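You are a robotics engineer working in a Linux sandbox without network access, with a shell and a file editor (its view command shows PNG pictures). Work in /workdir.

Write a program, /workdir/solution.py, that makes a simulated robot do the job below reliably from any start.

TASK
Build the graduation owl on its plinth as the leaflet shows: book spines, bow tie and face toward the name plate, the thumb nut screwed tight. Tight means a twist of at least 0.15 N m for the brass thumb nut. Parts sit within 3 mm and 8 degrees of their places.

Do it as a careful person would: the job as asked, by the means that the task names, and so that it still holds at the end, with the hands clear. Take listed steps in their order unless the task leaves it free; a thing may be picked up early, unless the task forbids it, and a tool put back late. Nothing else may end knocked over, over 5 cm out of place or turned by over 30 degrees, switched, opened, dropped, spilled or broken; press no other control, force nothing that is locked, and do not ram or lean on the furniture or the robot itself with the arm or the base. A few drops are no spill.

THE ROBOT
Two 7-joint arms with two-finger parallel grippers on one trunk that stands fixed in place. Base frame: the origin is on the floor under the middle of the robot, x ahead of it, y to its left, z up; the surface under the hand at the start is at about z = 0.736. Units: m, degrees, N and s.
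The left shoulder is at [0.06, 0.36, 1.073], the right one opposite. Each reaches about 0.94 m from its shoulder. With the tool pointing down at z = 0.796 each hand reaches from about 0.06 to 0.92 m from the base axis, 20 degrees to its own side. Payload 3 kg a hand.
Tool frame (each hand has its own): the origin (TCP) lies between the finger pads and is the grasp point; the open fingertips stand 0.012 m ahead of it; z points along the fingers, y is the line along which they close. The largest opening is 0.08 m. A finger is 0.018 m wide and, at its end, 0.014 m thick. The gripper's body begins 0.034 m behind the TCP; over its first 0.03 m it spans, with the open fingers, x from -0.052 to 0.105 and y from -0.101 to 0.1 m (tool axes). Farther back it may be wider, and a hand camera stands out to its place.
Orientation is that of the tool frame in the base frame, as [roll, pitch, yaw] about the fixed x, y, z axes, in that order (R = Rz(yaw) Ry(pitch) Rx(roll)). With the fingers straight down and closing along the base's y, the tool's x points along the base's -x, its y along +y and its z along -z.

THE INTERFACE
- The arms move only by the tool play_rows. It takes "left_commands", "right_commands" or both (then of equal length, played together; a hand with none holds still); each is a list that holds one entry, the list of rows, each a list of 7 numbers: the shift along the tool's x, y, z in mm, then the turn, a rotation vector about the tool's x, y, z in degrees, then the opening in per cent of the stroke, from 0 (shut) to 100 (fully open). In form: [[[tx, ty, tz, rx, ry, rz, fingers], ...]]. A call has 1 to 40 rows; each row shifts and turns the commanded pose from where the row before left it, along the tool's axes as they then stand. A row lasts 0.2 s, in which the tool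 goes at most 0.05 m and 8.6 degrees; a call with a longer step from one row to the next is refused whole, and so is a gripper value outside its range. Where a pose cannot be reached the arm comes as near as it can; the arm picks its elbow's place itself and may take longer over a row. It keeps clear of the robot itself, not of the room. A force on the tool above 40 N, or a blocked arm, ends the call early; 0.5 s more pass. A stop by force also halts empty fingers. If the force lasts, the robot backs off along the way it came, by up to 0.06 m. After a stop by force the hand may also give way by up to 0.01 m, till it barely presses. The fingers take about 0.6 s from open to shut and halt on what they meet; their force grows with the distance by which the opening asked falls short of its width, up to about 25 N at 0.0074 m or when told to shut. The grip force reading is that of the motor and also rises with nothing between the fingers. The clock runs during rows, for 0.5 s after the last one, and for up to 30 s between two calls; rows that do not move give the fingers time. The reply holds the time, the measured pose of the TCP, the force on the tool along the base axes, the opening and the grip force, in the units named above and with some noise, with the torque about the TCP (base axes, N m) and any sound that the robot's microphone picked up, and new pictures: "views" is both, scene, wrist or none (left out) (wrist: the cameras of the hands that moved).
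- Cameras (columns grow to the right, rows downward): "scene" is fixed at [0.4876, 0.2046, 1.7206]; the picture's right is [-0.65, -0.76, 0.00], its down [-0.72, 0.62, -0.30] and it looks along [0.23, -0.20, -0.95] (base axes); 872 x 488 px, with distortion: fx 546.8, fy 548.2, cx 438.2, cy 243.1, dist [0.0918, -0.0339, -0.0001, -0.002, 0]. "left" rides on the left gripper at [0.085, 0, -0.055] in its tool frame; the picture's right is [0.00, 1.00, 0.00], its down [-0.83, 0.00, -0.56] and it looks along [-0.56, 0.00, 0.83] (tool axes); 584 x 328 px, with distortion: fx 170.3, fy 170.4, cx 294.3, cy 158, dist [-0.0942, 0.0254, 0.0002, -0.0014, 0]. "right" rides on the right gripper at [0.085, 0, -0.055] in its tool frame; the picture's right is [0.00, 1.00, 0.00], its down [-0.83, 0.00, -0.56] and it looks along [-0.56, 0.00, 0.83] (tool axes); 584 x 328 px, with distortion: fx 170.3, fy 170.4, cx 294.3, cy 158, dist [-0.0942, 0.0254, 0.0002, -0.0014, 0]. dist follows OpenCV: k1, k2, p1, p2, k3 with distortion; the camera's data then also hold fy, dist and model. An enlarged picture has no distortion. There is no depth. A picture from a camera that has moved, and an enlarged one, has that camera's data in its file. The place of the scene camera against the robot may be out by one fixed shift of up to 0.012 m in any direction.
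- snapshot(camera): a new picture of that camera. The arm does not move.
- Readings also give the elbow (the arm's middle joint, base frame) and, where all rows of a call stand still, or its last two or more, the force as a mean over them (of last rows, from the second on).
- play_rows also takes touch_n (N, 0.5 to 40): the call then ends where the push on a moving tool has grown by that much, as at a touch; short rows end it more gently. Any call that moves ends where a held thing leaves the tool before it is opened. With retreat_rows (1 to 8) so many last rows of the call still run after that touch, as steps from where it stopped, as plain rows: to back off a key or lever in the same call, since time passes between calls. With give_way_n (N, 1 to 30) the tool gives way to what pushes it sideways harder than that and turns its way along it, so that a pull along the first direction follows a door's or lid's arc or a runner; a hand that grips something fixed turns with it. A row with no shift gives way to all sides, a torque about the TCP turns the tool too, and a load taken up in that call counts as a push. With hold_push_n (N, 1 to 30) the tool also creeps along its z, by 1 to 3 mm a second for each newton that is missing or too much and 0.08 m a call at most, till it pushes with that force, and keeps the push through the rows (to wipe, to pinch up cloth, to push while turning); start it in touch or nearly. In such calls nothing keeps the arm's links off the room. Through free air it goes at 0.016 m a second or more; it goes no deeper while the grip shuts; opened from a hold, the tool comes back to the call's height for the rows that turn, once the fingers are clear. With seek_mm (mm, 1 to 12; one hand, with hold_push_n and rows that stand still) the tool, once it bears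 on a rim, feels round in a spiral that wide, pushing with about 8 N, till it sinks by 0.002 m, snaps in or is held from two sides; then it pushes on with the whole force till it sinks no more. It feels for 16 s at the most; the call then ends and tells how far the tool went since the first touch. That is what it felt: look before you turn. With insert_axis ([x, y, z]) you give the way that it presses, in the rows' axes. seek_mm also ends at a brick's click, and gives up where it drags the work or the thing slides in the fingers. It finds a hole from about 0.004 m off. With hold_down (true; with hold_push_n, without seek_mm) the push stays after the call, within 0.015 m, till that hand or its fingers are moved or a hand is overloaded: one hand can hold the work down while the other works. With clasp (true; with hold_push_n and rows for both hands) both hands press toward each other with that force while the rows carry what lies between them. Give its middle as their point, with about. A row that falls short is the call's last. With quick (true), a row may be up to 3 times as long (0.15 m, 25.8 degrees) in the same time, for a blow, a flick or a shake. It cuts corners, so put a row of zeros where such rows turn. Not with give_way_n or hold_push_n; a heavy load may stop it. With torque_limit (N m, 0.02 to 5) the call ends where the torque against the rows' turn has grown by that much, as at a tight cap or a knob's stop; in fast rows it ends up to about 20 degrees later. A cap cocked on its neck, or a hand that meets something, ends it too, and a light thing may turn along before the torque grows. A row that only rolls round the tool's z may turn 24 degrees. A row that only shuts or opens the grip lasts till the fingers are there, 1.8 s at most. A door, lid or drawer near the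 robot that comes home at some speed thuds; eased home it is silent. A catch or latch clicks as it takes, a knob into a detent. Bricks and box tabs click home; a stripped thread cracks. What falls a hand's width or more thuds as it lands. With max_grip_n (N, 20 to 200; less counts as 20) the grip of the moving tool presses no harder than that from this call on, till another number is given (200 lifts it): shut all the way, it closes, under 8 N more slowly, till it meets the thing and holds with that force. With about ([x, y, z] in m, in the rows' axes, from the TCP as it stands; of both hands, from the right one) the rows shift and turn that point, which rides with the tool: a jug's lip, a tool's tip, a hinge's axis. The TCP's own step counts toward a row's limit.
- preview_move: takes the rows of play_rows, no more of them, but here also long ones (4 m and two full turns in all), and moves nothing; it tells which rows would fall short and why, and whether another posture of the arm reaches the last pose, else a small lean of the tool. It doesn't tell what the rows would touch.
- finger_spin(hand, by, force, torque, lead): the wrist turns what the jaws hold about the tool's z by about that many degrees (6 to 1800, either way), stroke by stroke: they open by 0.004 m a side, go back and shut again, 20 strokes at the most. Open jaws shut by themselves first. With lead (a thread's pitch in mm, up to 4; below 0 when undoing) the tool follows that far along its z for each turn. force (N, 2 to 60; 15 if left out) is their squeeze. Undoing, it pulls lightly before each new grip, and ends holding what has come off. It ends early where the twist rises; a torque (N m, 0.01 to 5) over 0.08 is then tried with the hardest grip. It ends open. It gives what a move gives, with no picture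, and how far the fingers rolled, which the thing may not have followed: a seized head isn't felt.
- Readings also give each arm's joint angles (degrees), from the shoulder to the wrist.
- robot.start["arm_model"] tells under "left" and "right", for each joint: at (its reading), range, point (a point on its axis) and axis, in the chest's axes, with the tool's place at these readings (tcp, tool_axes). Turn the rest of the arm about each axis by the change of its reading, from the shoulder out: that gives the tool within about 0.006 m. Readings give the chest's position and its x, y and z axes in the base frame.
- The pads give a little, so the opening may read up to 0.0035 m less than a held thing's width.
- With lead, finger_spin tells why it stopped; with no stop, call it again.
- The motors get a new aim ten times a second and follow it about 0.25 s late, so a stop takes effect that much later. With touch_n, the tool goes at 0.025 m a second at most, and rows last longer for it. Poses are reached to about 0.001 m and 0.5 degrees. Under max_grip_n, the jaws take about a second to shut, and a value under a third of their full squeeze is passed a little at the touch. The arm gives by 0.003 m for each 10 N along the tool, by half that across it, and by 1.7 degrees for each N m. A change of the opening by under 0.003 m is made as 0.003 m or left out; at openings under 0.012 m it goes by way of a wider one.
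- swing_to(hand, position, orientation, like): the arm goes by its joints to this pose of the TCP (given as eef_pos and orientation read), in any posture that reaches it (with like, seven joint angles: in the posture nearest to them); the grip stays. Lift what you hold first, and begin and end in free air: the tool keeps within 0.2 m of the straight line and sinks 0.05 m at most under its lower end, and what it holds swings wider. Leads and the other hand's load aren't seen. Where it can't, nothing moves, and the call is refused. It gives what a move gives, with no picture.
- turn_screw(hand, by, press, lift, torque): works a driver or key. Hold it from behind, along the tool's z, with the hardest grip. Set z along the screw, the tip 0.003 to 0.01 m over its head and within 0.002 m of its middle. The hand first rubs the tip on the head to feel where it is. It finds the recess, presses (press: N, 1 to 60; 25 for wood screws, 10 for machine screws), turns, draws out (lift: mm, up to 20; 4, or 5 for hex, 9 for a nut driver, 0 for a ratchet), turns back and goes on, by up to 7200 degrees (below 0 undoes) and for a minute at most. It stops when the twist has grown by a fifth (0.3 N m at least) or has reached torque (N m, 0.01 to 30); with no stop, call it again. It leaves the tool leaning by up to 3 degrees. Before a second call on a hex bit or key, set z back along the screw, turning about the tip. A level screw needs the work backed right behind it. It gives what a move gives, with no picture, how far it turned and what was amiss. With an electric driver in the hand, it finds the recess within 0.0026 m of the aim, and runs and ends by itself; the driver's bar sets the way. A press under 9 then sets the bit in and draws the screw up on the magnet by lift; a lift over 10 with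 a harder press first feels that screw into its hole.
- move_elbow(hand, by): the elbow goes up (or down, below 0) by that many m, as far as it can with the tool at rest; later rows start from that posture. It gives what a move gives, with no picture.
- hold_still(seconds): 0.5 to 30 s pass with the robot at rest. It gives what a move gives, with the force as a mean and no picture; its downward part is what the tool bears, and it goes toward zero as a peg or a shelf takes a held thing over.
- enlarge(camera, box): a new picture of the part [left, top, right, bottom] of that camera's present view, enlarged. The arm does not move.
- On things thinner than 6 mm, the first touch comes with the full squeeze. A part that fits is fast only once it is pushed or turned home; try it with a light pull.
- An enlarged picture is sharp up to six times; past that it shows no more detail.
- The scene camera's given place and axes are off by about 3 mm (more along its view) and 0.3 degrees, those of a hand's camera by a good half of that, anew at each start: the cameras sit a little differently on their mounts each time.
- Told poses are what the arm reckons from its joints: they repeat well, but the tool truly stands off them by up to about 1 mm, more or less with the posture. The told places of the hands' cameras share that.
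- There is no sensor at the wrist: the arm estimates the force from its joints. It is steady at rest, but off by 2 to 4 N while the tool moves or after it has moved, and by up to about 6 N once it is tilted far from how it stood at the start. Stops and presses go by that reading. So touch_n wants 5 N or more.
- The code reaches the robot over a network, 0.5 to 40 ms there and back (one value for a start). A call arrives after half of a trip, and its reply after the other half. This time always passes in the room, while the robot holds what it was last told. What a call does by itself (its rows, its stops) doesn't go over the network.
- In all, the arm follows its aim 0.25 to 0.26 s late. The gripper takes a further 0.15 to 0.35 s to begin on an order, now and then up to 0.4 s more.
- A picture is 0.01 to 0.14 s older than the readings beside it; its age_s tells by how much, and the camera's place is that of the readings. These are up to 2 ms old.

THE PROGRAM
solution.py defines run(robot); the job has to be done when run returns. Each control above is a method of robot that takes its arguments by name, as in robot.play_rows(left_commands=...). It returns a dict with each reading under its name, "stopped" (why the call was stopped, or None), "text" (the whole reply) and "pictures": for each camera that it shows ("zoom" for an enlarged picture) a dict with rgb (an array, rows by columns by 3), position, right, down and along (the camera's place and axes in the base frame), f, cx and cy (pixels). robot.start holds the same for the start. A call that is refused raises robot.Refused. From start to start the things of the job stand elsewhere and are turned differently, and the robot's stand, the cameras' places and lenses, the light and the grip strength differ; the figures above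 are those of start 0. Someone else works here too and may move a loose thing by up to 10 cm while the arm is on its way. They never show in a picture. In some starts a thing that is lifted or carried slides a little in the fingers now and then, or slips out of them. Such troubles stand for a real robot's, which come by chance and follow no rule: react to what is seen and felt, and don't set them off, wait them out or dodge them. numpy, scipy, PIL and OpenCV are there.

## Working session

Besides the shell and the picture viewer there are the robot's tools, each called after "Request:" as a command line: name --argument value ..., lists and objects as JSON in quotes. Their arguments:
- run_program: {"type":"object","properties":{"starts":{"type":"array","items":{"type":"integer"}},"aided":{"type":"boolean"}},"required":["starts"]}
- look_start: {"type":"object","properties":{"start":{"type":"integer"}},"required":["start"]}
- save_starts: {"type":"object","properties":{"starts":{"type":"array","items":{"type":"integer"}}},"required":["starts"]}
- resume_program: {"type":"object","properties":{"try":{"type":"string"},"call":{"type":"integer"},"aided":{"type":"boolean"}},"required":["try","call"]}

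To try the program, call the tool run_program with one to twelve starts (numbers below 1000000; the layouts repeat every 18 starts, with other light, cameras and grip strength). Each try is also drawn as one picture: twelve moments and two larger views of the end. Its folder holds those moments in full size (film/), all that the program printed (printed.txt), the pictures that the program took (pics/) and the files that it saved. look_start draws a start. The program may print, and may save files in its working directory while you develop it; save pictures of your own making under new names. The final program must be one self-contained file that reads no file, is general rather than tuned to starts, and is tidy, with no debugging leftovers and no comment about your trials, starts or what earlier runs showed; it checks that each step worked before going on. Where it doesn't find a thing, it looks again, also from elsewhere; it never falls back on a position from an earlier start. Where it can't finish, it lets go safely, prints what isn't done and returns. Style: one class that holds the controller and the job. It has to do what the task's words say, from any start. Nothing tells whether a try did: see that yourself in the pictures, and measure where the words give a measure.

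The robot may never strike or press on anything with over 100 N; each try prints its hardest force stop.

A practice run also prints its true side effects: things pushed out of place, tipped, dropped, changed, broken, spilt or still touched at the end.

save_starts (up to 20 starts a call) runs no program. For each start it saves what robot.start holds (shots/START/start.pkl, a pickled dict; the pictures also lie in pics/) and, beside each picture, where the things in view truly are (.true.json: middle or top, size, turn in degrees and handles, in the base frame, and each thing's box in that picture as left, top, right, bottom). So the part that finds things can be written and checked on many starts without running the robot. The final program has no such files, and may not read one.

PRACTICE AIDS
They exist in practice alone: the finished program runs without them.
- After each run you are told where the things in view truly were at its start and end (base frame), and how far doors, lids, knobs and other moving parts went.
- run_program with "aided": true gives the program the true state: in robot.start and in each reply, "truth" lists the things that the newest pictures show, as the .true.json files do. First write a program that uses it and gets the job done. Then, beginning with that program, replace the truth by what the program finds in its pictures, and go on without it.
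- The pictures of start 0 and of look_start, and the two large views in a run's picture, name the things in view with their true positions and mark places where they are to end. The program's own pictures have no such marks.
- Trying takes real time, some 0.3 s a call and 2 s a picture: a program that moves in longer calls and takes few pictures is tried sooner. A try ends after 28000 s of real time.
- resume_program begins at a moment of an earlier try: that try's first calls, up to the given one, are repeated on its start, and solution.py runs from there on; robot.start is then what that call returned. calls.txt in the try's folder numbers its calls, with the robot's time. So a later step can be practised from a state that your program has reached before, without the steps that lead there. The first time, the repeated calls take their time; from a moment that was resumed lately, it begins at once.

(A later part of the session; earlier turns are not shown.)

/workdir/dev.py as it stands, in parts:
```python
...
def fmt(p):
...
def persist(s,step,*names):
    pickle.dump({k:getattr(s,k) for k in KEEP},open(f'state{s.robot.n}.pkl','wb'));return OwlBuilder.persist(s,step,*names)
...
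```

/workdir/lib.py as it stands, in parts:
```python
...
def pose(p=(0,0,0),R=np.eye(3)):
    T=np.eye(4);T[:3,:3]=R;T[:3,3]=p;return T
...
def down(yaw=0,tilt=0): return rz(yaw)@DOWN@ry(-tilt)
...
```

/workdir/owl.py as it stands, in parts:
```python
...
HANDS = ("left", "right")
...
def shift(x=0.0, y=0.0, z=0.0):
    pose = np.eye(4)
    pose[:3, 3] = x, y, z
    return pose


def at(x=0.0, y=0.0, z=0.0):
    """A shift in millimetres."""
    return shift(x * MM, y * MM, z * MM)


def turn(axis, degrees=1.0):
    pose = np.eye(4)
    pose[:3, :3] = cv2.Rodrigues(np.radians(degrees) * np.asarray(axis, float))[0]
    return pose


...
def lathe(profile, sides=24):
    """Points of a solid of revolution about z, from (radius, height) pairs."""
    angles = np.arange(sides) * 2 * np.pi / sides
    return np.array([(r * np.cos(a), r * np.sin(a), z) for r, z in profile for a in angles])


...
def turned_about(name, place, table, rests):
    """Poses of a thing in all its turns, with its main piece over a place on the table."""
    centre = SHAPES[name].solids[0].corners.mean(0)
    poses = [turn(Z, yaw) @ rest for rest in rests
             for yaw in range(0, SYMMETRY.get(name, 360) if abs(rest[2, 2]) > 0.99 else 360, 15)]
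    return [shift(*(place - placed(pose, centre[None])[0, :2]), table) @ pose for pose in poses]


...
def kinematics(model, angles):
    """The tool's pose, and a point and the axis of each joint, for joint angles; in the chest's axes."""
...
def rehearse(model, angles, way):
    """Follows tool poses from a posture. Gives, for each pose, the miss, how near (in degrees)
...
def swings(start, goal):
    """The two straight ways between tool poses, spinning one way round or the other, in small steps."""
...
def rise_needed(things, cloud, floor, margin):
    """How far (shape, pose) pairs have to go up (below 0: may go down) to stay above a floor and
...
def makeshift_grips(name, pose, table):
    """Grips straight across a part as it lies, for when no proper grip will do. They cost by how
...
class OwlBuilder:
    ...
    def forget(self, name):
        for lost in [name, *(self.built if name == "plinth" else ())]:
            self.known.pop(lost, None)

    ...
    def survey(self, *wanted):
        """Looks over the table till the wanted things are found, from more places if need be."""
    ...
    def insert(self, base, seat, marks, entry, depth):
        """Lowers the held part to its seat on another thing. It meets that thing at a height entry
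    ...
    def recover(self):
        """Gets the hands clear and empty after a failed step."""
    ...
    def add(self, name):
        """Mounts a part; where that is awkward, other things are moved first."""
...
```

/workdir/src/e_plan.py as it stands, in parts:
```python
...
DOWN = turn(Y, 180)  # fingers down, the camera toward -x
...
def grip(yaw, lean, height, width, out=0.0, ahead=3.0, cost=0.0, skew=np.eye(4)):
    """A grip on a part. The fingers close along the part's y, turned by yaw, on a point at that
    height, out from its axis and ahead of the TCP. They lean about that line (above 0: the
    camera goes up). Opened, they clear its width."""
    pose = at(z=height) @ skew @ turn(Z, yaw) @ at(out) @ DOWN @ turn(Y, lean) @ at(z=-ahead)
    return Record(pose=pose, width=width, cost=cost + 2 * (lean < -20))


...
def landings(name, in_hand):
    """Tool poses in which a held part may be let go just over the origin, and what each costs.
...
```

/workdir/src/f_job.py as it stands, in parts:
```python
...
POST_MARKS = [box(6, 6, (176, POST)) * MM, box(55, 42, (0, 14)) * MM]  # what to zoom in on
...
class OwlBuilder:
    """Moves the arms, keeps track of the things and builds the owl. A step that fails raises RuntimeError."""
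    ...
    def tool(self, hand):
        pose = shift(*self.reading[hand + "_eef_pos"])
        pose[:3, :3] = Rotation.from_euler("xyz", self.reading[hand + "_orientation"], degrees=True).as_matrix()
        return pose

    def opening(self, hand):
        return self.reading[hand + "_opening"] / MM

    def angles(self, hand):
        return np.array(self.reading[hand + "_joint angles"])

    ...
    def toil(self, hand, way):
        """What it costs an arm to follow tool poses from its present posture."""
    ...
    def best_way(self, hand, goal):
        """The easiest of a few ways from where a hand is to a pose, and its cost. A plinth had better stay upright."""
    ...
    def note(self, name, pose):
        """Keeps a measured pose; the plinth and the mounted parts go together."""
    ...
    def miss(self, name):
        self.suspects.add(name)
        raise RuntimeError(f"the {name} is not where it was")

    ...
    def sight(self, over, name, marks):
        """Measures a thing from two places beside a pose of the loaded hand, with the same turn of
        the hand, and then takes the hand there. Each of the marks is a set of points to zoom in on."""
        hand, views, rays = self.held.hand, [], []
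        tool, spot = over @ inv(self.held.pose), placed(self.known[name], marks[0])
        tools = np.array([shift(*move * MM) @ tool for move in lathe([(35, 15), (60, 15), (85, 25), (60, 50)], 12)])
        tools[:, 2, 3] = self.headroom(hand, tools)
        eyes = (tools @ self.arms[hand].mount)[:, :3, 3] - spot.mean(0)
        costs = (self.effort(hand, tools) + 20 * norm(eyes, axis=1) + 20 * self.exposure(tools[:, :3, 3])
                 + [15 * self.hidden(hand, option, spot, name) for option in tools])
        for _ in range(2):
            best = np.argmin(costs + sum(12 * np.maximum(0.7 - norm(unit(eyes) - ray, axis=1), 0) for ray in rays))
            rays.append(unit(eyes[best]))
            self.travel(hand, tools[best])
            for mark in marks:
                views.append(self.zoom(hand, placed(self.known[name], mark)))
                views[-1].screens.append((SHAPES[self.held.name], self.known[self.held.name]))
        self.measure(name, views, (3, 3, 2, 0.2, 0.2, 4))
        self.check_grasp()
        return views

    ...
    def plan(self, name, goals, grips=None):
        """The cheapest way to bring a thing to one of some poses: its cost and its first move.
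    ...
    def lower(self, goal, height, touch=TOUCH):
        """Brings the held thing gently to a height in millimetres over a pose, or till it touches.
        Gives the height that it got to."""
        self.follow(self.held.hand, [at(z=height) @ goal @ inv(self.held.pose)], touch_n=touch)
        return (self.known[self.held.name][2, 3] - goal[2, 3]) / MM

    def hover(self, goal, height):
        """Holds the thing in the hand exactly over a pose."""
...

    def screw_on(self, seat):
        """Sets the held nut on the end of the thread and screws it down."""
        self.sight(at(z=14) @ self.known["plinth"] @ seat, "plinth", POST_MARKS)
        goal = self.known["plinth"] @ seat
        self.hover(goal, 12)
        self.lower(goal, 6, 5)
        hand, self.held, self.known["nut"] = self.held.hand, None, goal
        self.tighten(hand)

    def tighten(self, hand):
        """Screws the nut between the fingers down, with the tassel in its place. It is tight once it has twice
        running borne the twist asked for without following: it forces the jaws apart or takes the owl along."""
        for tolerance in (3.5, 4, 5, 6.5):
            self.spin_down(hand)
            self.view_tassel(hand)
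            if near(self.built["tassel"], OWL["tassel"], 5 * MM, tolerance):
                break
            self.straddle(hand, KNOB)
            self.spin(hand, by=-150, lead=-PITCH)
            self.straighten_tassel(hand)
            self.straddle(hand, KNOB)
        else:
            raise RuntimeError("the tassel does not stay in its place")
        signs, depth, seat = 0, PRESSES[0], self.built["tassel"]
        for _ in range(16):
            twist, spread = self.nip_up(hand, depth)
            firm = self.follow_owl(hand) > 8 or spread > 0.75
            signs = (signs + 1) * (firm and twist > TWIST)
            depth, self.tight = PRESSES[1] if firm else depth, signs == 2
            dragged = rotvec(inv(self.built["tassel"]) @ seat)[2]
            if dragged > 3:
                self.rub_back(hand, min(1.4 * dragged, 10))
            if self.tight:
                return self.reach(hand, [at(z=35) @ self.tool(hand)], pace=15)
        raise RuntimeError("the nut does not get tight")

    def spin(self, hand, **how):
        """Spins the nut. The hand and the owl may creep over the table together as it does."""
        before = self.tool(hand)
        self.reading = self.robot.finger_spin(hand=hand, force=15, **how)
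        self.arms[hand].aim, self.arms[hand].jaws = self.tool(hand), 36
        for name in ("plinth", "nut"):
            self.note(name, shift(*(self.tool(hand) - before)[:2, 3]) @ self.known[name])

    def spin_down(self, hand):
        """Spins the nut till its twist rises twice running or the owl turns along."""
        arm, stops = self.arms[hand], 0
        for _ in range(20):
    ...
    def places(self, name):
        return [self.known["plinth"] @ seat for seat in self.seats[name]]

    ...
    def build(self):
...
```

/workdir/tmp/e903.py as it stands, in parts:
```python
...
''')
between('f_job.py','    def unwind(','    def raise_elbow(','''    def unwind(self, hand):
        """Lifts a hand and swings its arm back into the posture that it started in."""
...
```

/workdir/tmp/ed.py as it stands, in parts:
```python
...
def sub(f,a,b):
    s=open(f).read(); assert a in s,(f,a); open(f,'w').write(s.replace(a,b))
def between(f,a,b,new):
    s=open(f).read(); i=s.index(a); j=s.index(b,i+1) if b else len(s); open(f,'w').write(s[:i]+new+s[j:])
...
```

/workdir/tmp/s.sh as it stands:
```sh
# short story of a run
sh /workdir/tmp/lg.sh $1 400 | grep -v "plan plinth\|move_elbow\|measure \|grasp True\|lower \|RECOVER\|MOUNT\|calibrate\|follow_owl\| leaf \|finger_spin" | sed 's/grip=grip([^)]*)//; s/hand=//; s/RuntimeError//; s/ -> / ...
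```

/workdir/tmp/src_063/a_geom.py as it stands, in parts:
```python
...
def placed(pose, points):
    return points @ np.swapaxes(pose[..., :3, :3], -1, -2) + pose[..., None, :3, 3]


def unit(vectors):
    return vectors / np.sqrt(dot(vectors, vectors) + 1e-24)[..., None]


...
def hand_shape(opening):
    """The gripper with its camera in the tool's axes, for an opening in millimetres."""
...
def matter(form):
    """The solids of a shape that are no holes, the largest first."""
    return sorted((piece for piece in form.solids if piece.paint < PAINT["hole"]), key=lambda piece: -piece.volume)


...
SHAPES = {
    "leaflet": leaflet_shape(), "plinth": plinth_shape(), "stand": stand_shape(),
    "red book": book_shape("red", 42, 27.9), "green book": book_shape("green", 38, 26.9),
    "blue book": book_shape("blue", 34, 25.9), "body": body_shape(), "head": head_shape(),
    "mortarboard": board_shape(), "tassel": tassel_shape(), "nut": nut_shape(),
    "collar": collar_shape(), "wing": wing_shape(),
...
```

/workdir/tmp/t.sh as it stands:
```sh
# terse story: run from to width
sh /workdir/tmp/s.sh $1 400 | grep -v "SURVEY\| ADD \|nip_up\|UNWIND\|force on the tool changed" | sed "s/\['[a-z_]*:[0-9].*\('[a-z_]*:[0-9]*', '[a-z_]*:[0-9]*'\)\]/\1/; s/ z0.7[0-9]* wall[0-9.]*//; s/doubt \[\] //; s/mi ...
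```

```bash
cd /workdir && paste <(grep PROBE runs/074_start5050/log.txt | sed 's/.*PROBE//') <(grep PROBE runs/074_start5046/log.txt | sed 's/.*PROBE [-0-9]* [-0-9]*//') <(grep PROBE runs/074_start5053/log.txt | sed 's/.*PROBE [-0-9]* [-0-9]*//'); for s in 5050 5046 5053; do echo; grep "grasp\|  *err\|END" runs/074_start$s/log.txt | grep -v "plin\[" | tail -13 | sed 's/^ *[0-9]* *[0-9]* *//; s/#[0-9]* //' | grep -v "^err" | cut -c1-130; done
```

```text
 0 4 h9.75 [-0.2 -0.2] F9.2	 h9.28 [-0.9 -0.1] F8.3	 h8.64 [-0.2  0.1] F5.3
 0 0 h9.85 [-0.4  1.6] F10.0	 h6.14 [ 0.5 -1.1] F5.1	 h5.53 [ 0.3 -0.6] F2.6
 0 -4 h8.84 [-0.7  0.6] F7.0	 h6.71 [ 0.5 -0.5] F4.9	 h5.72 [ 0.6 -0.3] F3.2
 0 0 h8.05 [-1.7  0.4] F7.9	 h6.74 [-0.1 -0.3] F3.4	 h5.73 [0.1 0.3] F2.5
 0 1 h8.04 [ 0.7 -0.9] F4.8	 h6.55 [-0.2 -0.5] F6.1	 h5.34 [-0.3  0.3] F2.2
 0 -1 h5.24 [0.2 0.1] F1.6	 h6.33 [-0.4 -0.3] F2.6	 h5.53 [0.4 0.2] F1.2
 1 0 h5.24 [-0.1  0.1] F0.1	 h6.64 [ 0.1 -0.7] F5.5	 h5.62 [-0.2 -0.1] F2.1
 -1 0 h5.15 [-0.4  0.4] F1.3	 h6.74 [ 0.1 -0.3] F5.5	 h5.54 [0.3 0.2] F1.9
 0 2 h4.95 [-0.5  0.1] F1.7	 h6.66 [ 0.4 -0.3] F5.3	 h5.83 [-0.1 -0.4] F0.3
 0 -2 h5.14 [0.  0.1] F0.7	 h6.62 [-0.3 -0.5] F5.7	 h5.33 [ 0.3 -0. ] F2.1
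 2 0 h5.34 [0.6 0.1] F0.6	 h6.44 [ 0.  -0.6] F5.1	 h5.20 [ 0.3 -0.1] F1.9
 -2 0 h4.95 [-0.6 -0.1] F3.3	 h6.54 [-0.2 -0.5] F4.0	 h5.55 [0.6 0. ] F2.8
 0 3 h4.85 [-0.   0.6] F1.6	 h6.77 [-0.  -0.1] F5.1	 h5.33 [ 0.7 -0.2] F1.7
 0 -3 h5.14 [-0.1  0.1] F0.2	 h7.22 [-0.5 -0.2] F3.5	 h5.32 [ 0.5 -0.2] F3.3
 3 0 h5.74 [-0.1  0.4] F0.5	 h6.44 [-0.1  0. ] F6.2	 h5.49 [0.2 1.2] F2.1
 -3 0 h4.95 [-0.  -0.3] F1.8	 h6.84 [-0.4 -0.8] F4.4	 h5.56 [ 0.2 -0.2] F1.2
 0 0 h4.84 [-0.1 -0.6] F3.1	 h6.34 [ 0.4 -0.6] F5.1	 h5.73 [ 0.1 -0.5] F2.0
 0 4 h5.05 [0.3 0.1] F-0.1	 h6.87 [-0.1 -0.4] F4.6	 h5.23 [ 0.  -0.1] F2.1

grasp True q1.66 moved [ 0.2  0.1  0.1  0.1 -0.3 -0. ] (613.7,276.7,961.5 y123.6 t0.5) err[-1.3 -0.3 0.9 y-7 T0] op23.0
grasp True q1.66 moved [-0.1  0.2  0.2  0.   0.2  0.1] (585.2,224.1,950.2 y123.6 t0.6) err[-0.8 -0.9 0.6 y-7 T0] op23.0
grasp True q1.66 moved [ 0.   0.2 -0.2  0.3  0.   0. ] (587.1,227.0,942.5 y123.7 t0.2) err[-0.9 -0.0 1.0 y-7 T0] op23.0
grasp True q1.64 moved [-0.2 -0.3 -0.3  0.2  0.2  0.2] (584.2,223.8,943.3 y123.8 t1.0) err[-0.7 -0.1 0.7 y-7 T1] op23.0
grasp False q1.68 moved [ 1.  -0.  -1.4 -0.3  3.7 -0.2] (583.4,224.1,943.0 y123.7 t4.1) err[-0.2 -1.3 0.4 y-7 T4] op23.0
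grasp False q1.69 moved [-0.8  0.2  0.1 -0.1 -4.2  0. ] (584.0,223.6,945.8 y123.5 t0.2) err[-0.1 -0.4 0.2 y7 T0] op22.8
grasp True q1.67 moved [ 0.1 -0.   0.1 -0.2 -0.2  0.1] (586.8,227.5,946.3 y123.9 t0.4) err[-0.2 -0.5 0.8 y7 T0] op22.8
END real 258 built 0

grasp True q1.72 moved [ 0.1 -0.   0.  -0.   0.   0.1] (743.1,7.0,945.9 y30.8 t0.2) err[-1.9 -0.0 0.3 y-1 T0] op23.7
grasp True q1.71 moved [-0.2  0.3 -0.1 -0.3  0.2 -0.1] (742.7,68.4,936.2 y30.9 t0.5) err[-1.3 -0.6 0.7 y-1 T0] op23.7
grasp True q1.69 moved [ 0.5 -0.5 -0.3  0.8 -0.3 -0. ] (740.2,71.5,928.4 y30.9 t0.9) err[-0.9 -0.4 0.8 y5 T1] op23.1
grasp True q1.70 moved [-0.3  0.1 -0.2 -0.2  0.   0. ] (741.7,68.3,928.0 y30.4 t0.8) err[-1.3 -0.7 0.4 y5 T1] op23.1
grasp True q1.72 moved [ 0.1 -0.   0.3 -0.2  0.  -0. ] (742.5,68.3,930.6 y30.3 t0.4) err[-1.5 -0.7 -0.0 y5 T0] op23.1
grasp True q1.70 moved [ 0.2  0.1 -0.1  0.1 -0.2  0.1] (742.1,68.4,929.6 y30.6 t0.5) err[-1.0 -0.6 0.0 y6 T0] op22.9
grasp True q1.69 moved [-0.   0.   0.2 -0.2  0.1 -0.2] (740.1,71.7,928.8 y30.7 t0.6) err[-0.9 -0.2 0.3 y6 T1] op22.9
END real 223 built 0

grasp True q1.61 moved [ 0.1  0.2 -0.8 -0.2 -0.1  0.1] (780.0,229.0,964.1 y-164.9 t0.2) err[2.0 -0.0 0.6 y-6 T0] op23.0
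grasp True q1.60 moved [ 0.1  0.1  0.9 -0.1  0.1 -0.1] (823.4,303.2,945.3 y-164.8 t0.6) err[2.3 0.2 1.7 y-6 T1] op23.0
grasp True q1.60 moved [-0.1  0.2  0.1  0.1  0.1  0.1] (824.2,299.2,938.4 y-164.9 t0.5) err[2.1 -0.8 0.8 y-6 T1] op23.0
grasp True q1.52 moved [-0.1 -0.2  0.1  0.  -0.2 -0. ] (823.7,303.1,938.5 y-164.9 t0.2) err[1.6 0.1 0.9 y-6 T0] op23.0
grasp True q1.51 moved [ 0.   0.3 -0.2 -0.1 -0.1 -0.1] (822.9,302.9,939.9 y-164.8 t0.1) err[1.9 -0.1 1.3 y-7 T0] op23.0
grasp True q1.52 moved [-0.1 -0.1  0.1 -0.  -0.1 -0.1] (822.8,303.5,939.7 y-164.7 t0.1) err[1.8 -0.5 1.1 y-7 T0] op22.8
grasp True q1.49 moved [ 0.2  0.1  0.  -0.1  0.   0. ] (824.5,299.3,940.3 y-164.7 t0.2) err[2.5 -0.7 0.7 y-7 T0] op22.8
END real 297 built 0
```

```bash
cd /workdir/tmp && cat > e1.py <<'E'
from ed import *
between('f_job.py','    def screw_on(self, seat):','    def tighten(','''    def screw_on(self, seat):
        """Sets the held nut on the thread and screws it down. If it stands on the post's tip, it is tried all round."""
        self.sight(at(z=14) @ self.known["plinth"] @ seat, "plinth", POST_MARKS)
        for aside in 0 * Z, *lathe([(1.5, 0)], 6), 0 * Z:
            goal = at(*aside) @ self.known["plinth"] @ seat
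            self.hover(goal, 12)
            if self.lower(goal, 6) < 7.7:
                break
        hand, self.held, self.known["nut"] = self.held.hand, None, goal
        self.tighten(hand)

''')
sub('f_job.py','''        self.arms[hand].aim, self.arms[hand].jaws = self.tool(hand), 36
        for name in ("plinth", "nut"):
            self.note(name, shift(*(self.tool(hand) - before)[:2, 3]) @ self.known[name])
''','''        self.arms[hand].aim, self.arms[hand].jaws = self.tool(hand), 36
        for name in ("plinth", "nut"):
            self.note(name, shift(*(self.tool(hand) - before)[:2, 3]) @ self.known[name])
        if self.opening(hand) < 20:
            self.arms[hand].jaws = self.opening(hand)
            self.miss("nut")
''')
build()
E
python3 e1.py; export OMP_NUM_THREADS=1; grep -h "finger_spin" -A1 ../runs/073_start5046/calls.txt | head -0; cat > t1.py <<'E'
from sim import *
def load(run,n,k):
    st=pickle.load(open('/workdir/shots/0/start.pkl','rb'));b=OwlBuilder(Record(start=st,Refused=ZeroDivisionError));b.reading=dict(st)
    vars(b).update(pickle.load(open(f'/workdir/runs/{run}/state{n}.pkl','rb')))
    C=pickle.load(open(f'/workdir/runs/{run}/cases.pkl','rb'));c=[c for c in C['cases'] if c['k']==k][0]
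    b.known=c['known'];b.held=c['held'] and Record(**c['held']);b.J={n:(l,r) for n,l,r in C['joints']}
    for h in HANDS:
        b.reading[h+'_eef_pos']=c['tools'][h][:3,3];b.reading[h+'_orientation']=Rotation.from_matrix(c['tools'][h][:3,:3]).as_euler('xyz',degrees=True)
    return b
if __name__=='__main__':
    b=load('073_start5055',184,41);n=max(k for k in b.J if k<=196)
    for h,j in zip(HANDS,b.J[n]): b.reading[h+'_joint angles']=j
    print(b.J[n][1],b.arms['right'].model['range'])
    for k in range(196,210):
        if k in b.J: print(k,b.J[k][1],fmt(b.chest@kinematics(b.arms['right'].model,np.array(b.J[k][1]))[0]))
    g=at(z=60)@b.places('wing')[0]@inv(b.held.pose);print(fmt(b.tool('right')),fmt(g),b.best_way('right',g)[0])
    for way in swings(b.tool('right'),g):
        m,s,e=rehearse(b.arms['right'].model,b.angles('right'),inv(b.chest)@way[::2]);print(len(way),m.max(),s.min(0),b.toil('right',way[::2]))
    print(np.min(b.sites,0),np.max(b.sites,0))
E
python3 t1.py; grep -c UNWIND ../runs/073*/log.txt ../runs/062*/log.txt | tr '\n' ' '; grep -h -B1 UNWIND ../runs/0{59,60,61,62,73}*/log.txt | grep -v "UNWIND\|^--" | awk '{print $3}' | sort | uniq -c
```

```text
[9.5, 30.7, 2.2, 121.4, -153.0, 15.9, -20.0] [[-164.0, 164.0], [-99.0, 99.0], [-164.0, 164.0], [6.0, 174.0], [-164.0, 164.0], [-33.0, 179.0], [-209.0, 119.0]]
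197 [37.6, -6.8, -29.5, 139.1, -57.5, 8.1, -120.6] (612.9,-230.0,1070.3 y2.3 t137.6)
198 [37.4, -6.7, -27.1, 137.9, -52.5, 14.1, -106.9] (615.1,-229.2,1069.6 y-19.7 t140.1)
199 [37.4, -6.2, -25.0, 135.9, -46.8, 20.4, -93.4] (618.3,-228.2,1070.9 y-40.1 t143.0)
200 [37.2, -5.2, -23.2, 133.6, -41.7, 26.1, -79.6] (620.9,-227.5,1070.4 y-58.3 t146.0)
201 [37.2, -3.7, -21.7, 130.5, -35.8, 32.3, -66.3] (623.7,-225.3,1070.2 y-75.4 t149.6)
202 [37.0, -2.1, -20.7, 127.3, -30.0, 37.8, -52.5] (626.1,-224.3,1070.4 y-92.5 t153.4)
203 [36.7, -0.1, -20.1, 123.6, -23.9, 43.3, -39.3] (629.2,-223.5,1070.2 y-109.3 t157.6)
204 [36.1, 1.9, -19.9, 120.0, -17.0, 48.3, -26.5] (631.4,-223.4,1069.4 y-126.9 t162.7)
205 [14.1, 3.7, 2.0, 116.3, -13.1, 53.2, -14.3] (634.0,-221.2,1070.0 y-142.0 t167.2)
206 [13.6, 6.2, 1.2, 111.8, -6.1, 58.8, 0.6] (637.7,-222.1,1069.9 y-162.7 t173.9)
207 [4.8, 8.3, 9.2, 108.3, -1.5, 63.2, 14.9] (639.9,-220.5,1070.1 y179.7 t179.7)
208 [6.5, 53.6, 27.3, 78.5, -48.1, 13.5, -154.1] (792.3,50.4,936.7 y32.9 t138.0)
209 [6.1, 53.7, 27.9, 78.5, -47.9, 13.5, -155.0] (792.4,50.8,938.2 y33.4 t137.9)
(612.8,-230.5,793.2 y2.1 t137.6) (720.5,7.3,903.7 y33.0 t137.6) 0.9714622107231923
17 0.0002471469694193402 [130.   47.4 147.4  52.6  11.1   8.8 139. ] 0.9714622107231923
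89 1.218973941072213e-05 [ 132.2   21.7   90.4   52.6   11.1   48.  -112. ] 33.50231767252463
[ 0.6 -0.2] [0.9 0.3]
../runs/073_start5046/log.txt:3 ../runs/073_start5049/log.txt:1 ../runs/073_start5050/log.txt:1 ../runs/073_start5051/log.txt:1 ../runs/073_start5052/log.txt:0 ../runs/073_start5053/log.txt:1 ../runs/073_start5054/log.txt:3 ../runs/073_start5055/log.txt:1 ../runs/062_start5014/log.txt:3 ../runs/062_start5015/log.txt:2 ../runs/062_start5016/log.txt:0 ../runs/062_start5017/log.txt:1 ../runs/062_start5018/log.txt:1 ../runs/062_start5019/log.txt:5 ../runs/062_start5020/log.txt:0 ../runs/062_start5021/log.txt:5       9 MOUNT
     16 SURVEY
      1 grasp
      6 leaf
      3 measure
     20 plan
```

```bash
cd /workdir/tmp && export OMP_NUM_THREADS=1; cat > e2.py <<'E'
from ed import *
sub('f_job.py','''            best = np.argmin(costs + sum(12 * np.maximum(0.7 - norm(unit(eyes) - ray, axis=1), 0) for ray in rays))
''','''            totals = costs + sum(12 * np.maximum(0.7 - norm(unit(eyes) - ray, axis=1), 0) for ray in rays)
            best = min(np.argsort(totals)[:6], key=lambda k: totals[k] + 5 * (self.best_way(hand, tools[k])[0] > 10))
''')
build()
E
python3 e2.py; cat > t2.py <<'E'
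from t1 import *
import glob
print(sorted(int(f.split('state')[1][:-4]) for f in glob.glob('/workdir/runs/073_start5052/state*')))
n=max(int(f.split('state')[1][:-4]) for f in glob.glob('/workdir/runs/073_start5052/state*'))
b=load('073_start5052',n,93);name='tassel';pose=b.known[name]
print([(round(p.volume*1e9),p.corners.mean(0)*1e3) for p in matter(SHAPES[name])], fmt(inv(b.known['stand'])@pose), placed(inv(b.known['stand'])@pose,np.array([[.0465,0,0],[.0465,0,-.026]]))*1e3)
cloud=b.cloud(name);import owl
for sel in range(4):
    owl.matter=lambda f,m=matter:m(f)[sel:sel+1] if sys._getframe(1).f_code.co_name=='makeshift_grips' else m(f)
    G=list(makeshift_grips(name,pose,b.table.z));R=[rise_needed([(hand_shape(round(g.width+8)),pose@g.pose)],cloud,b.table.z-.0015,.0015)*1e3 for g in G]
    print(sel,len(G),np.sort(R)[:10])
    G=list(makeshift_grips(name,pose,b.table.z+.0085));R=[rise_needed([(hand_shape(round(g.width+8)),pose@g.pose)],cloud,b.table.z-.0015,.0015)*1e3 for g in G]
    print(sel,len(G),np.sort(R)[:10],fmt(b.plan(name,[pose],G)) if G else '')
E
python3 t2.py; sed -n '/^def hand_shape/,/^def /p;/^def fingers_shape/,/^def /p' ../src/a_geom.py
```

```text
[0, 55, 84, 111, 138, 166, 183, 209, 236, 252, 305, 332, 361]
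[(2016, array([-0., -0.,  3.])), (1656, array([ 46.5,  -0. , -13.3])), (492, array([46.5,  0. ,  1.2])), (396, array([26.5,  0. ,  3. ]))] (-17.1,7.9,20.2 y12.0 t88.7) [[28.3 17.5 16.5]
 [22.8 43.  15.9]]
0 180 [1.  1.1 1.4 1.4 1.4 1.5 1.8 2.  2.1 2.1]
0 180 [-0.8 -0.6 -0.6 -0.3 -0.3 -0.3 -0.3 -0.3 -0.2 -0.2] cost=42.96 hand=left grip=grip(z[ 0.2 -1.   0.1] x[0.5 0.2 0.9] at[20.8  5.6 -8.7]) goal=(767.2,186.0,751.9 y-69.2 t88.7) last=True
1 180 [5.3 5.3 5.4 5.4 5.4 5.4 5.4 5.4 5.4 5.4]
1 180 [-0.6 -0.5 -0.4 -0.4 -0.4 -0.4 -0.4 -0.4 -0.4 -0.4] cost=39.39 hand=left grip=grip(z[ 0.  -1.  -0.3] x[ 0.2 -0.3  0.9] at[20.4  6.2 -9.1]) goal=(767.2,186.0,751.9 y-69.2 t88.7) last=True
2 180 [5.  5.  5.1 5.1 5.1 5.1 5.2 5.2 5.3 5.4]
2 180 [-0.7 -0.6 -0.5 -0.4 -0.4 -0.4 -0.4 -0.4 -0.4 -0.4] cost=43.50 hand=left grip=grip(z[ 0.1 -1.   0.2] x[-0.   0.1  1. ] at[20.2  5.4  0.9]) goal=(767.2,186.0,751.9 y-69.2 t88.7) last=True
3 180 [3.1 3.4 3.5 3.5 3.5 3.5 3.7 3.9 4.  4.2]
3 180 [-0.7 -0.7 -0.5 -0.4 -0.4 -0.3 -0.3 -0.3 -0.3 -0.2] cost=42.00 hand=left grip=grip(z[ 0.1 -1.  -0.2] x[ 0.2  0.2 -1. ] at[20.1  5.3  2. ]) goal=(767.2,186.0,751.9 y-69.2 t88.7) last=True
def hand_shape(opening):
    """The gripper with its camera in the tool's axes, for an opening in millimetres."""
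    y = opening / 2
    pad = box(9.5, (y, y + 14.5), (-6.5, 12))
    finger = np.vstack([box(10.5, (y + 8, y + 16), (-6, -6)), box(10.5, (y + 12, y + 26), (-34, -22))])
    pieces = [piece * (1, side, 1) for piece in (pad, finger) for side in (1, -1)] + [
        np.vstack([box(18, 102, (-34, -34)), box(29, 106, (-111, -100))]), box((-52, -28), 17, (-82, -46)),
        [(x, s, -z) for x, z in ((75, 63), (96, 51.5), (111, 70), (91, 83)) for s in (-14, 14)],
        np.vstack([box((25, 25), 6, (-104, -91)), box((80, 80), 6, (-82, -71))]),
        lathe([(46, -111), (58, -165), (56, -265)], 12), box(22, (-95, -40), (-150, -112))]
    return shape(*[solid("any", piece, 0) for piece in pieces])


@lru_cache(None)
def fingers_shape(opening):
def fingers_shape(opening):
    """As much of the gripper as its own camera sees."""
    return shape(*hand_shape(opening).solids[:5])


def pad_shape(opening):
```

```bash
cd /workdir/tmp && export OMP_NUM_THREADS=1; cat > e3.py <<'E'
from ed import *
between('e_plan.py','''        centre = placed(pose, piece.corners).mean(0)
        lowest = table''','\n\ndef slips_over','''        corners, tool = placed(pose, piece.corners), DOWN @ turn(Y, lean)
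        centre, tips = corners.mean(0), 2 * MM - placed(tool, box(9.5, 0, 12) * MM)[:, 2].min()
        deep = max(table + tips, centre[2] + 2 * MM, skin[:, 2].max() - 22 * MM + abs(lean) * MM / 5)
        shallow = corners[:, 2].min() + 1.5 * MM + tips  # for a part that lies on something else
        for height in [deep] + [shallow] * bool(shallow > deep + 2.5 * MM):
            frame = shift(*centre[:2], height) @ turn(Z, yaw)
            x, y, z = placed(inv(frame @ tool), skin).T / MM
            across, inner = (y[(abs(x) < half) & (abs(z - 2.5) < 9.5)] for half in (9.5, 5))
            if len(inner) and 4 < np.ptp(across) < 70:
                middle = inv(pose) @ frame @ at(y=(across.min() + across.max()) / 2)
                made = grip(0, lean, 0, np.ptp(across), 0, 0, 4 * (height > deep), middle)
                made.cost += 2 * (made.width - np.ptp(inner)) + landings(name, inv(made.pose))[1].min()
                yield made
''')
build()
E
python3 e3.py; cat > t2.py <<'E'
from t1 import *
b=load('073_start5052',361,93);name='tassel';P=b.known[name]
for dz in(-1,0,1):
    pose=b.known[name]=at(z=dz)@P;t=time.time();G=list(makeshift_grips(name,pose,b.table.z));print(len(G),fmt(b.plan(name,[pose],G)),time.time()-t)
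# random lies on the stand's base / plinth's base
rng=np.random.default_rng(0);S=b.known['stand'];cloud=b.cloud(name);ok=n=0
while n<14:
    spot=placed(S,rng.uniform((-.03,-.055,0),(.03,.055,0))[None])[0,:2];Q=turned_about(name,spot,b.table.z+.0085,[RESTS[name][rng.integers(1,3)]]);q=Q[rng.integers(len(Q))]
    if rise_needed([(SHAPES[name],q)],cloud,0,0)>.001: continue
    b.known[name]=q;m=b.plan(name,[q],list(makeshift_grips(name,q,b.table.z)));n+=1;print(fmt(inv(S)@q),round(m.cost,1),end='; ')
E
python3 t2.py
```

```text
720 cost=41.25 hand=left grip=grip(z[ 0.1 -1.  -0.3] x[-0.2 -0.3  0.9] at[ 45.5  12.1 -13.1]) goal=(767.2,186.0,750.9 y-69.2 t88.7) last=True 6.1533918380737305
720 cost=39.67 hand=left grip=grip(z[ 0.1 -1.  -0.3] x[-0.2 -0.3  0.9] at[ 45.5  12.1 -13.1]) goal=(767.2,186.0,751.9 y-69.2 t88.7) last=True 5.059256315231323
720 cost=39.14 hand=left grip=grip(z[ 0.1 -1.  -0.3] x[-0.2 -0.3  0.9] at[ 45.5  12.1 -13.1]) goal=(767.2,186.0,752.9 y-69.2 t88.7) last=True 5.079662084579468
(19.7,48.3,18.8 y-17.8 t90.0) 30.3; (-0.4,48.0,18.8 y87.2 t90.0) 37.3; (-26.1,-39.3,18.8 y-47.8 t90.0) 26.3; (-3.8,44.3,18.8 y-62.8 t90.0) 47.7; (-5.9,32.0,18.8 y102.2 t90.0) 37.5; (-14.6,20.5,18.8 y57.2 t90.0) 45.9; (4.6,56.0,18.8 y-119.9 t90.0) 29.6; (14.7,-3.2,18.8 y-14.9 t90.0) 24.0; (-7.6,27.4,18.8 y57.2 t90.0) 39.5; (-21.1,49.0,18.8 y0.1 t90.0) 45.8; (-11.9,2.2,18.8 y45.1 t90.0) 37.0; (10.3,-52.5,18.8 y-104.9 t90.0) 21.2; (-23.7,19.3,18.8 y-32.8 t90.0) 45.6; (29.6,-41.0,18.8 y90.1 t90.0) 45.6; 
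```

```bash
cd /workdir && nproc; cat tmp/sol_arm.py; cat > solution.py <<'E'
import sys
sys.path.insert(0,'/workdir')
import dev
from owl import *
def job(s):
    for h in HANDS: s.arms[h].aim=s.tool(h)
    s.handled.add('tassel');s.forget('tassel');s.recover();s.survey('tassel')
    s.persist(s.add,'tassel')
def run(robot): dev.run(robot,job,'/workdir/runs/073_start5052/state361.pkl')
E
```

```text
2
import sys; sys.path.insert(0,'/workdir')
import dev
from dev import *
def arm(d):
    f=Dev.follow
    def follow(s,hand,path,*a,**k):
        pre=''
        if len(path)>3:
            miss,spare,_=rehearse(s.arms[hand].model,s.angles(hand),inv(s.chest)@np.array(path)); pre=f'pred miss{miss.max()*1e3:.1f} spare{spare[-1]}'
        r=f(s,hand,path,*a,**k)
        if len(path): s.log('J',hand,fmt(s.tool(hand)),s.angles(hand),pre)
        return r
    Dev.follow=follow
    b=Dev.best_way
    def bw(s,*a):
        r=b(s,*a); s.log('way',round(r[0],1),len(r[1]),fmt(a[1])); return r
    Dev.best_way=bw
    for h in HANDS: d.arms[h].aim=d.tool(h)
    d.note('plinth',shift(.730,.082,d.table.z)@turn(Z,75)); d.log('J0',fmt(d.tool('left')),d.angles('left'))
    with suppress(Exception): d.persist(d.add,'red book')
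def run(robot): dev.run(robot,arm,'/workdir/runs/067_start5035/state55.pkl')
```

Request:
resume_program --try "073_start5052" --call 373 --aided true

```text
start 5052: the program ran to its end; ended at 733 s after 138 calls; force stops 0; side effects: none; picture: runs/075_start5052/film.png
truly, at the start (base frame, m): owl plinth middle [0.7, 0.295, 0.831], turned -151.0 degrees; red wooden book middle [0.802, 0.497, 0.741], turned 100.0 degrees; green wooden book middle [0.662, 0.513, 0.741], turned -171.0 degrees; blue wooden book middle [0.683, 0.412, 0.741], turned 141.0 degrees; owl body middle [0.578, 0.423, 0.759], turned 81.0 degrees; owl wing middle [0.607, 0.057, 0.756], turned -92.0 degrees; owl wing middle [0.762, 0.01, 0.756], turned -85.0 degrees; bow tie collar middle [0.9, 0.148, 0.739], turned -128.0 degrees; owl head middle [0.883, 0.238, 0.753], turned 5.0 degrees; mortarboard middle [0.689, 0.004, 0.741], turned -47.0 degrees; gold tassel middle [0.797, 0.172, 0.769], turned -81.0 degrees; brass thumb nut middle [0.67, 0.098, 0.74], turned -90.0 degrees; crayon box middle [0.66, -0.159, 0.746], turned -86.0 degrees; raisin box middle [0.671, -0.253, 0.746], turned -83.0 degrees; wing stand middle [0.762, 0.168, 0.762], turned -81.0 degrees; sticker box middle [0.682, -0.347, 0.746], turned -80.0 degrees
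truly, at the end (base frame, m): owl plinth middle [0.62, 0.35, 0.831], turned 0.0 degrees; red wooden book middle [0.621, 0.35, 0.755], turned -1.0 degrees; green wooden book middle [0.62, 0.35, 0.771], turned -1.0 degrees; blue wooden book middle [0.621, 0.35, 0.787], turned 1.0 degrees; owl body middle [0.621, 0.35, 0.821], turned 0.0 degrees; owl wing middle [0.596, 0.35, 0.826], turned 180.0 degrees; owl wing middle [0.646, 0.35, 0.826], turned 0.0 degrees; bow tie collar middle [0.62, 0.343, 0.852], turned 0.0 degrees; owl head middle [0.621, 0.347, 0.878], turned -1.0 degrees; mortarboard middle [0.621, 0.35, 0.906], turned -90.0 degrees; gold tassel middle [0.641, 0.344, 0.904], turned -17.0 degrees; brass thumb nut middle [0.67, 0.098, 0.74], turned -90.0 degrees; wing stand middle [0.763, 0.167, 0.762], turned -81.0 degrees; sticker box middle [0.682, -0.347, 0.746], turned -80.0 degrees; raisin box middle [0.671, -0.253, 0.746], turned -83.0 degrees; owl leaflet middle [1.035, 0.274, 0.865], turned -84.0 degrees
```

```bash
cd /workdir/tmp && export OMP_NUM_THREADS=1; sh t.sh 075_start5052 0 999 110 | head -24; cat case.py | head -30; cat > t3.py <<'E'
from t1 import *
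import case
C=pickle.load(open('/workdir/runs/073_start5050/cases.pkl','rb'));c=[c for c in C['cases'] if c['k']==124][0]
print(c['truth']['nut'],fmt(c['known']['plinth']),placed(inv(c['known']['plinth']),np.array([c['truth']['nut'][0]['centre']]))*1e3)
E
python3 t3.py; cd ..; ls runs/073_start5050/film | tail -4
```

```text
42 identify 15s doubt ['tassel'] #1 q1.18
47 examine tassel #2 q1.28 (767.4,185.9,751.9 y-69.2 t88.4) err[-0.9 0.1 -1.0 y-0 T91]
47 plan tassel cost=inf
47 FISH_OUT tassel
47 plan tassel cost=39.89 left  L
57 grasp False #5 q1.76 moved [-8.5 3.5 2.5 1.8 -0.5 10.6] (774.9,191.0,772.4 y-79.8 t91.0) err[-1.6 -0.6 0.1 
57 SET_ASIDE
61 follow FAILED left (687.2,-0.9,752.6 y-120.0 t126.0) aim (687.9,-0.6,750.5 y-120.0 t126.0)  [1.9, 2.1, 3.2]
104 identify 4s doubt ['tassel'] #6 q1.20
108 examine tassel #7 q1.42 (640.3,10.8,736.6 y-42.4 t28.4) err[-0.4 -0.3 -1.0 y1 T29]
108 plan tassel cost=2.96 left  L
122 plan tassel cost=3.70 left  L
138 END real 193 built 10
from data import *
import glob
def load(run):
    d=glob.glob(f'/workdir/runs/{run}*')[0]
    D=pickle.load(open(d+'/cases.pkl','rb'));D['by']={c['k']:c for c in D['cases']}
    import json
    D['raw']={}
    for f in sorted(glob.glob(d+'/pics/*zoom.json')):
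        j=json.load(open(f));D['raw'].setdefault(round(j['f']),[]).append(dict(j,file=f[:-4]+'png'))
    D['whole']=[dict(json.load(open(f)),file=f[:-4]+'png') for h in HANDS for f in sorted(glob.glob(d+f'/pics/*{h}.json'))]
    return D
def pic(j): return dict(j,rgb=cv2.imread(j['file'])[...,::-1].copy())
def num(j): return int(j['file'].split('/')[-1].split('_')[0])
def pano(D,v):
    Zs={num(j):j for L in D['raw'].values() for j in L};sharp=v['f']==360
    L=[j for j in D['whole'] if norm(v['position']-j['position'])<.006 and norm(v['axes'][2]-j['along'])<.0002 and (not sharp or all(num(j)-k in Zs for k in range(1,7)))]
    if L: j=L[0];return panorama(pic(j),[pic(Zs[num(j)-k]) for k in range(1,7) if sharp])
def raw(D,v):
    L=[j for k in(-1,0,1) for j in D['raw'].get(round(v['f'])+k,[]) if norm(v['centre']-(j['cx'],j['cy']))<.3 and norm(v['position']-j['position'])<.006 and norm(v['axes'][2]-j['along'])<.0003]
    return min(L,key=lambda j:norm(v['axes'][2]-j['along'])+norm(v['axes'][0]-j['right'])) if L else None
def views(D,c):
    out=[]
    for i in c['views']:
        v=dict(D['views'][i]);v['rgb']=cv2.imdecode(v['rgb'],1).astype(np.float32)/160;v['maps']={}
        v['screens']=[(shape(*[solid('any',q*1000,0) for q in f]),p) for f,p in v['screens']]
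        j=raw(D,v)
        if j: v['rgb']=make_view(dict(j,rgb=unclipped(cv2.imread(j['file'])[...,::-1])),tint=v['tint']).rgb;v['file']=j['file']
        if v['size'][0] in(1404,663) and (p:=pano(D,v)): v['rgb']=make_view(p,tint=v['tint']).rgb
        v['palette']=GLARE if v['palette'][0,1]>10 else PALETTE
        out.append(Record(**v))
[{'name': 'brass thumb nut', 'centre': [0.59, 0.213, 0.771], 'size': [0.025, 0.025, 0.015], 'yaw': -101.0, 'tilt': 88, 'foot_top_z': [0.754, 0.787]}] (557.7,233.9,745.0 y82.8 t0.0) [[-16.7 -34.6  26. ]]
08_1268s.png
09_1626s.png
10_1906s.png
11_2305s.png
```

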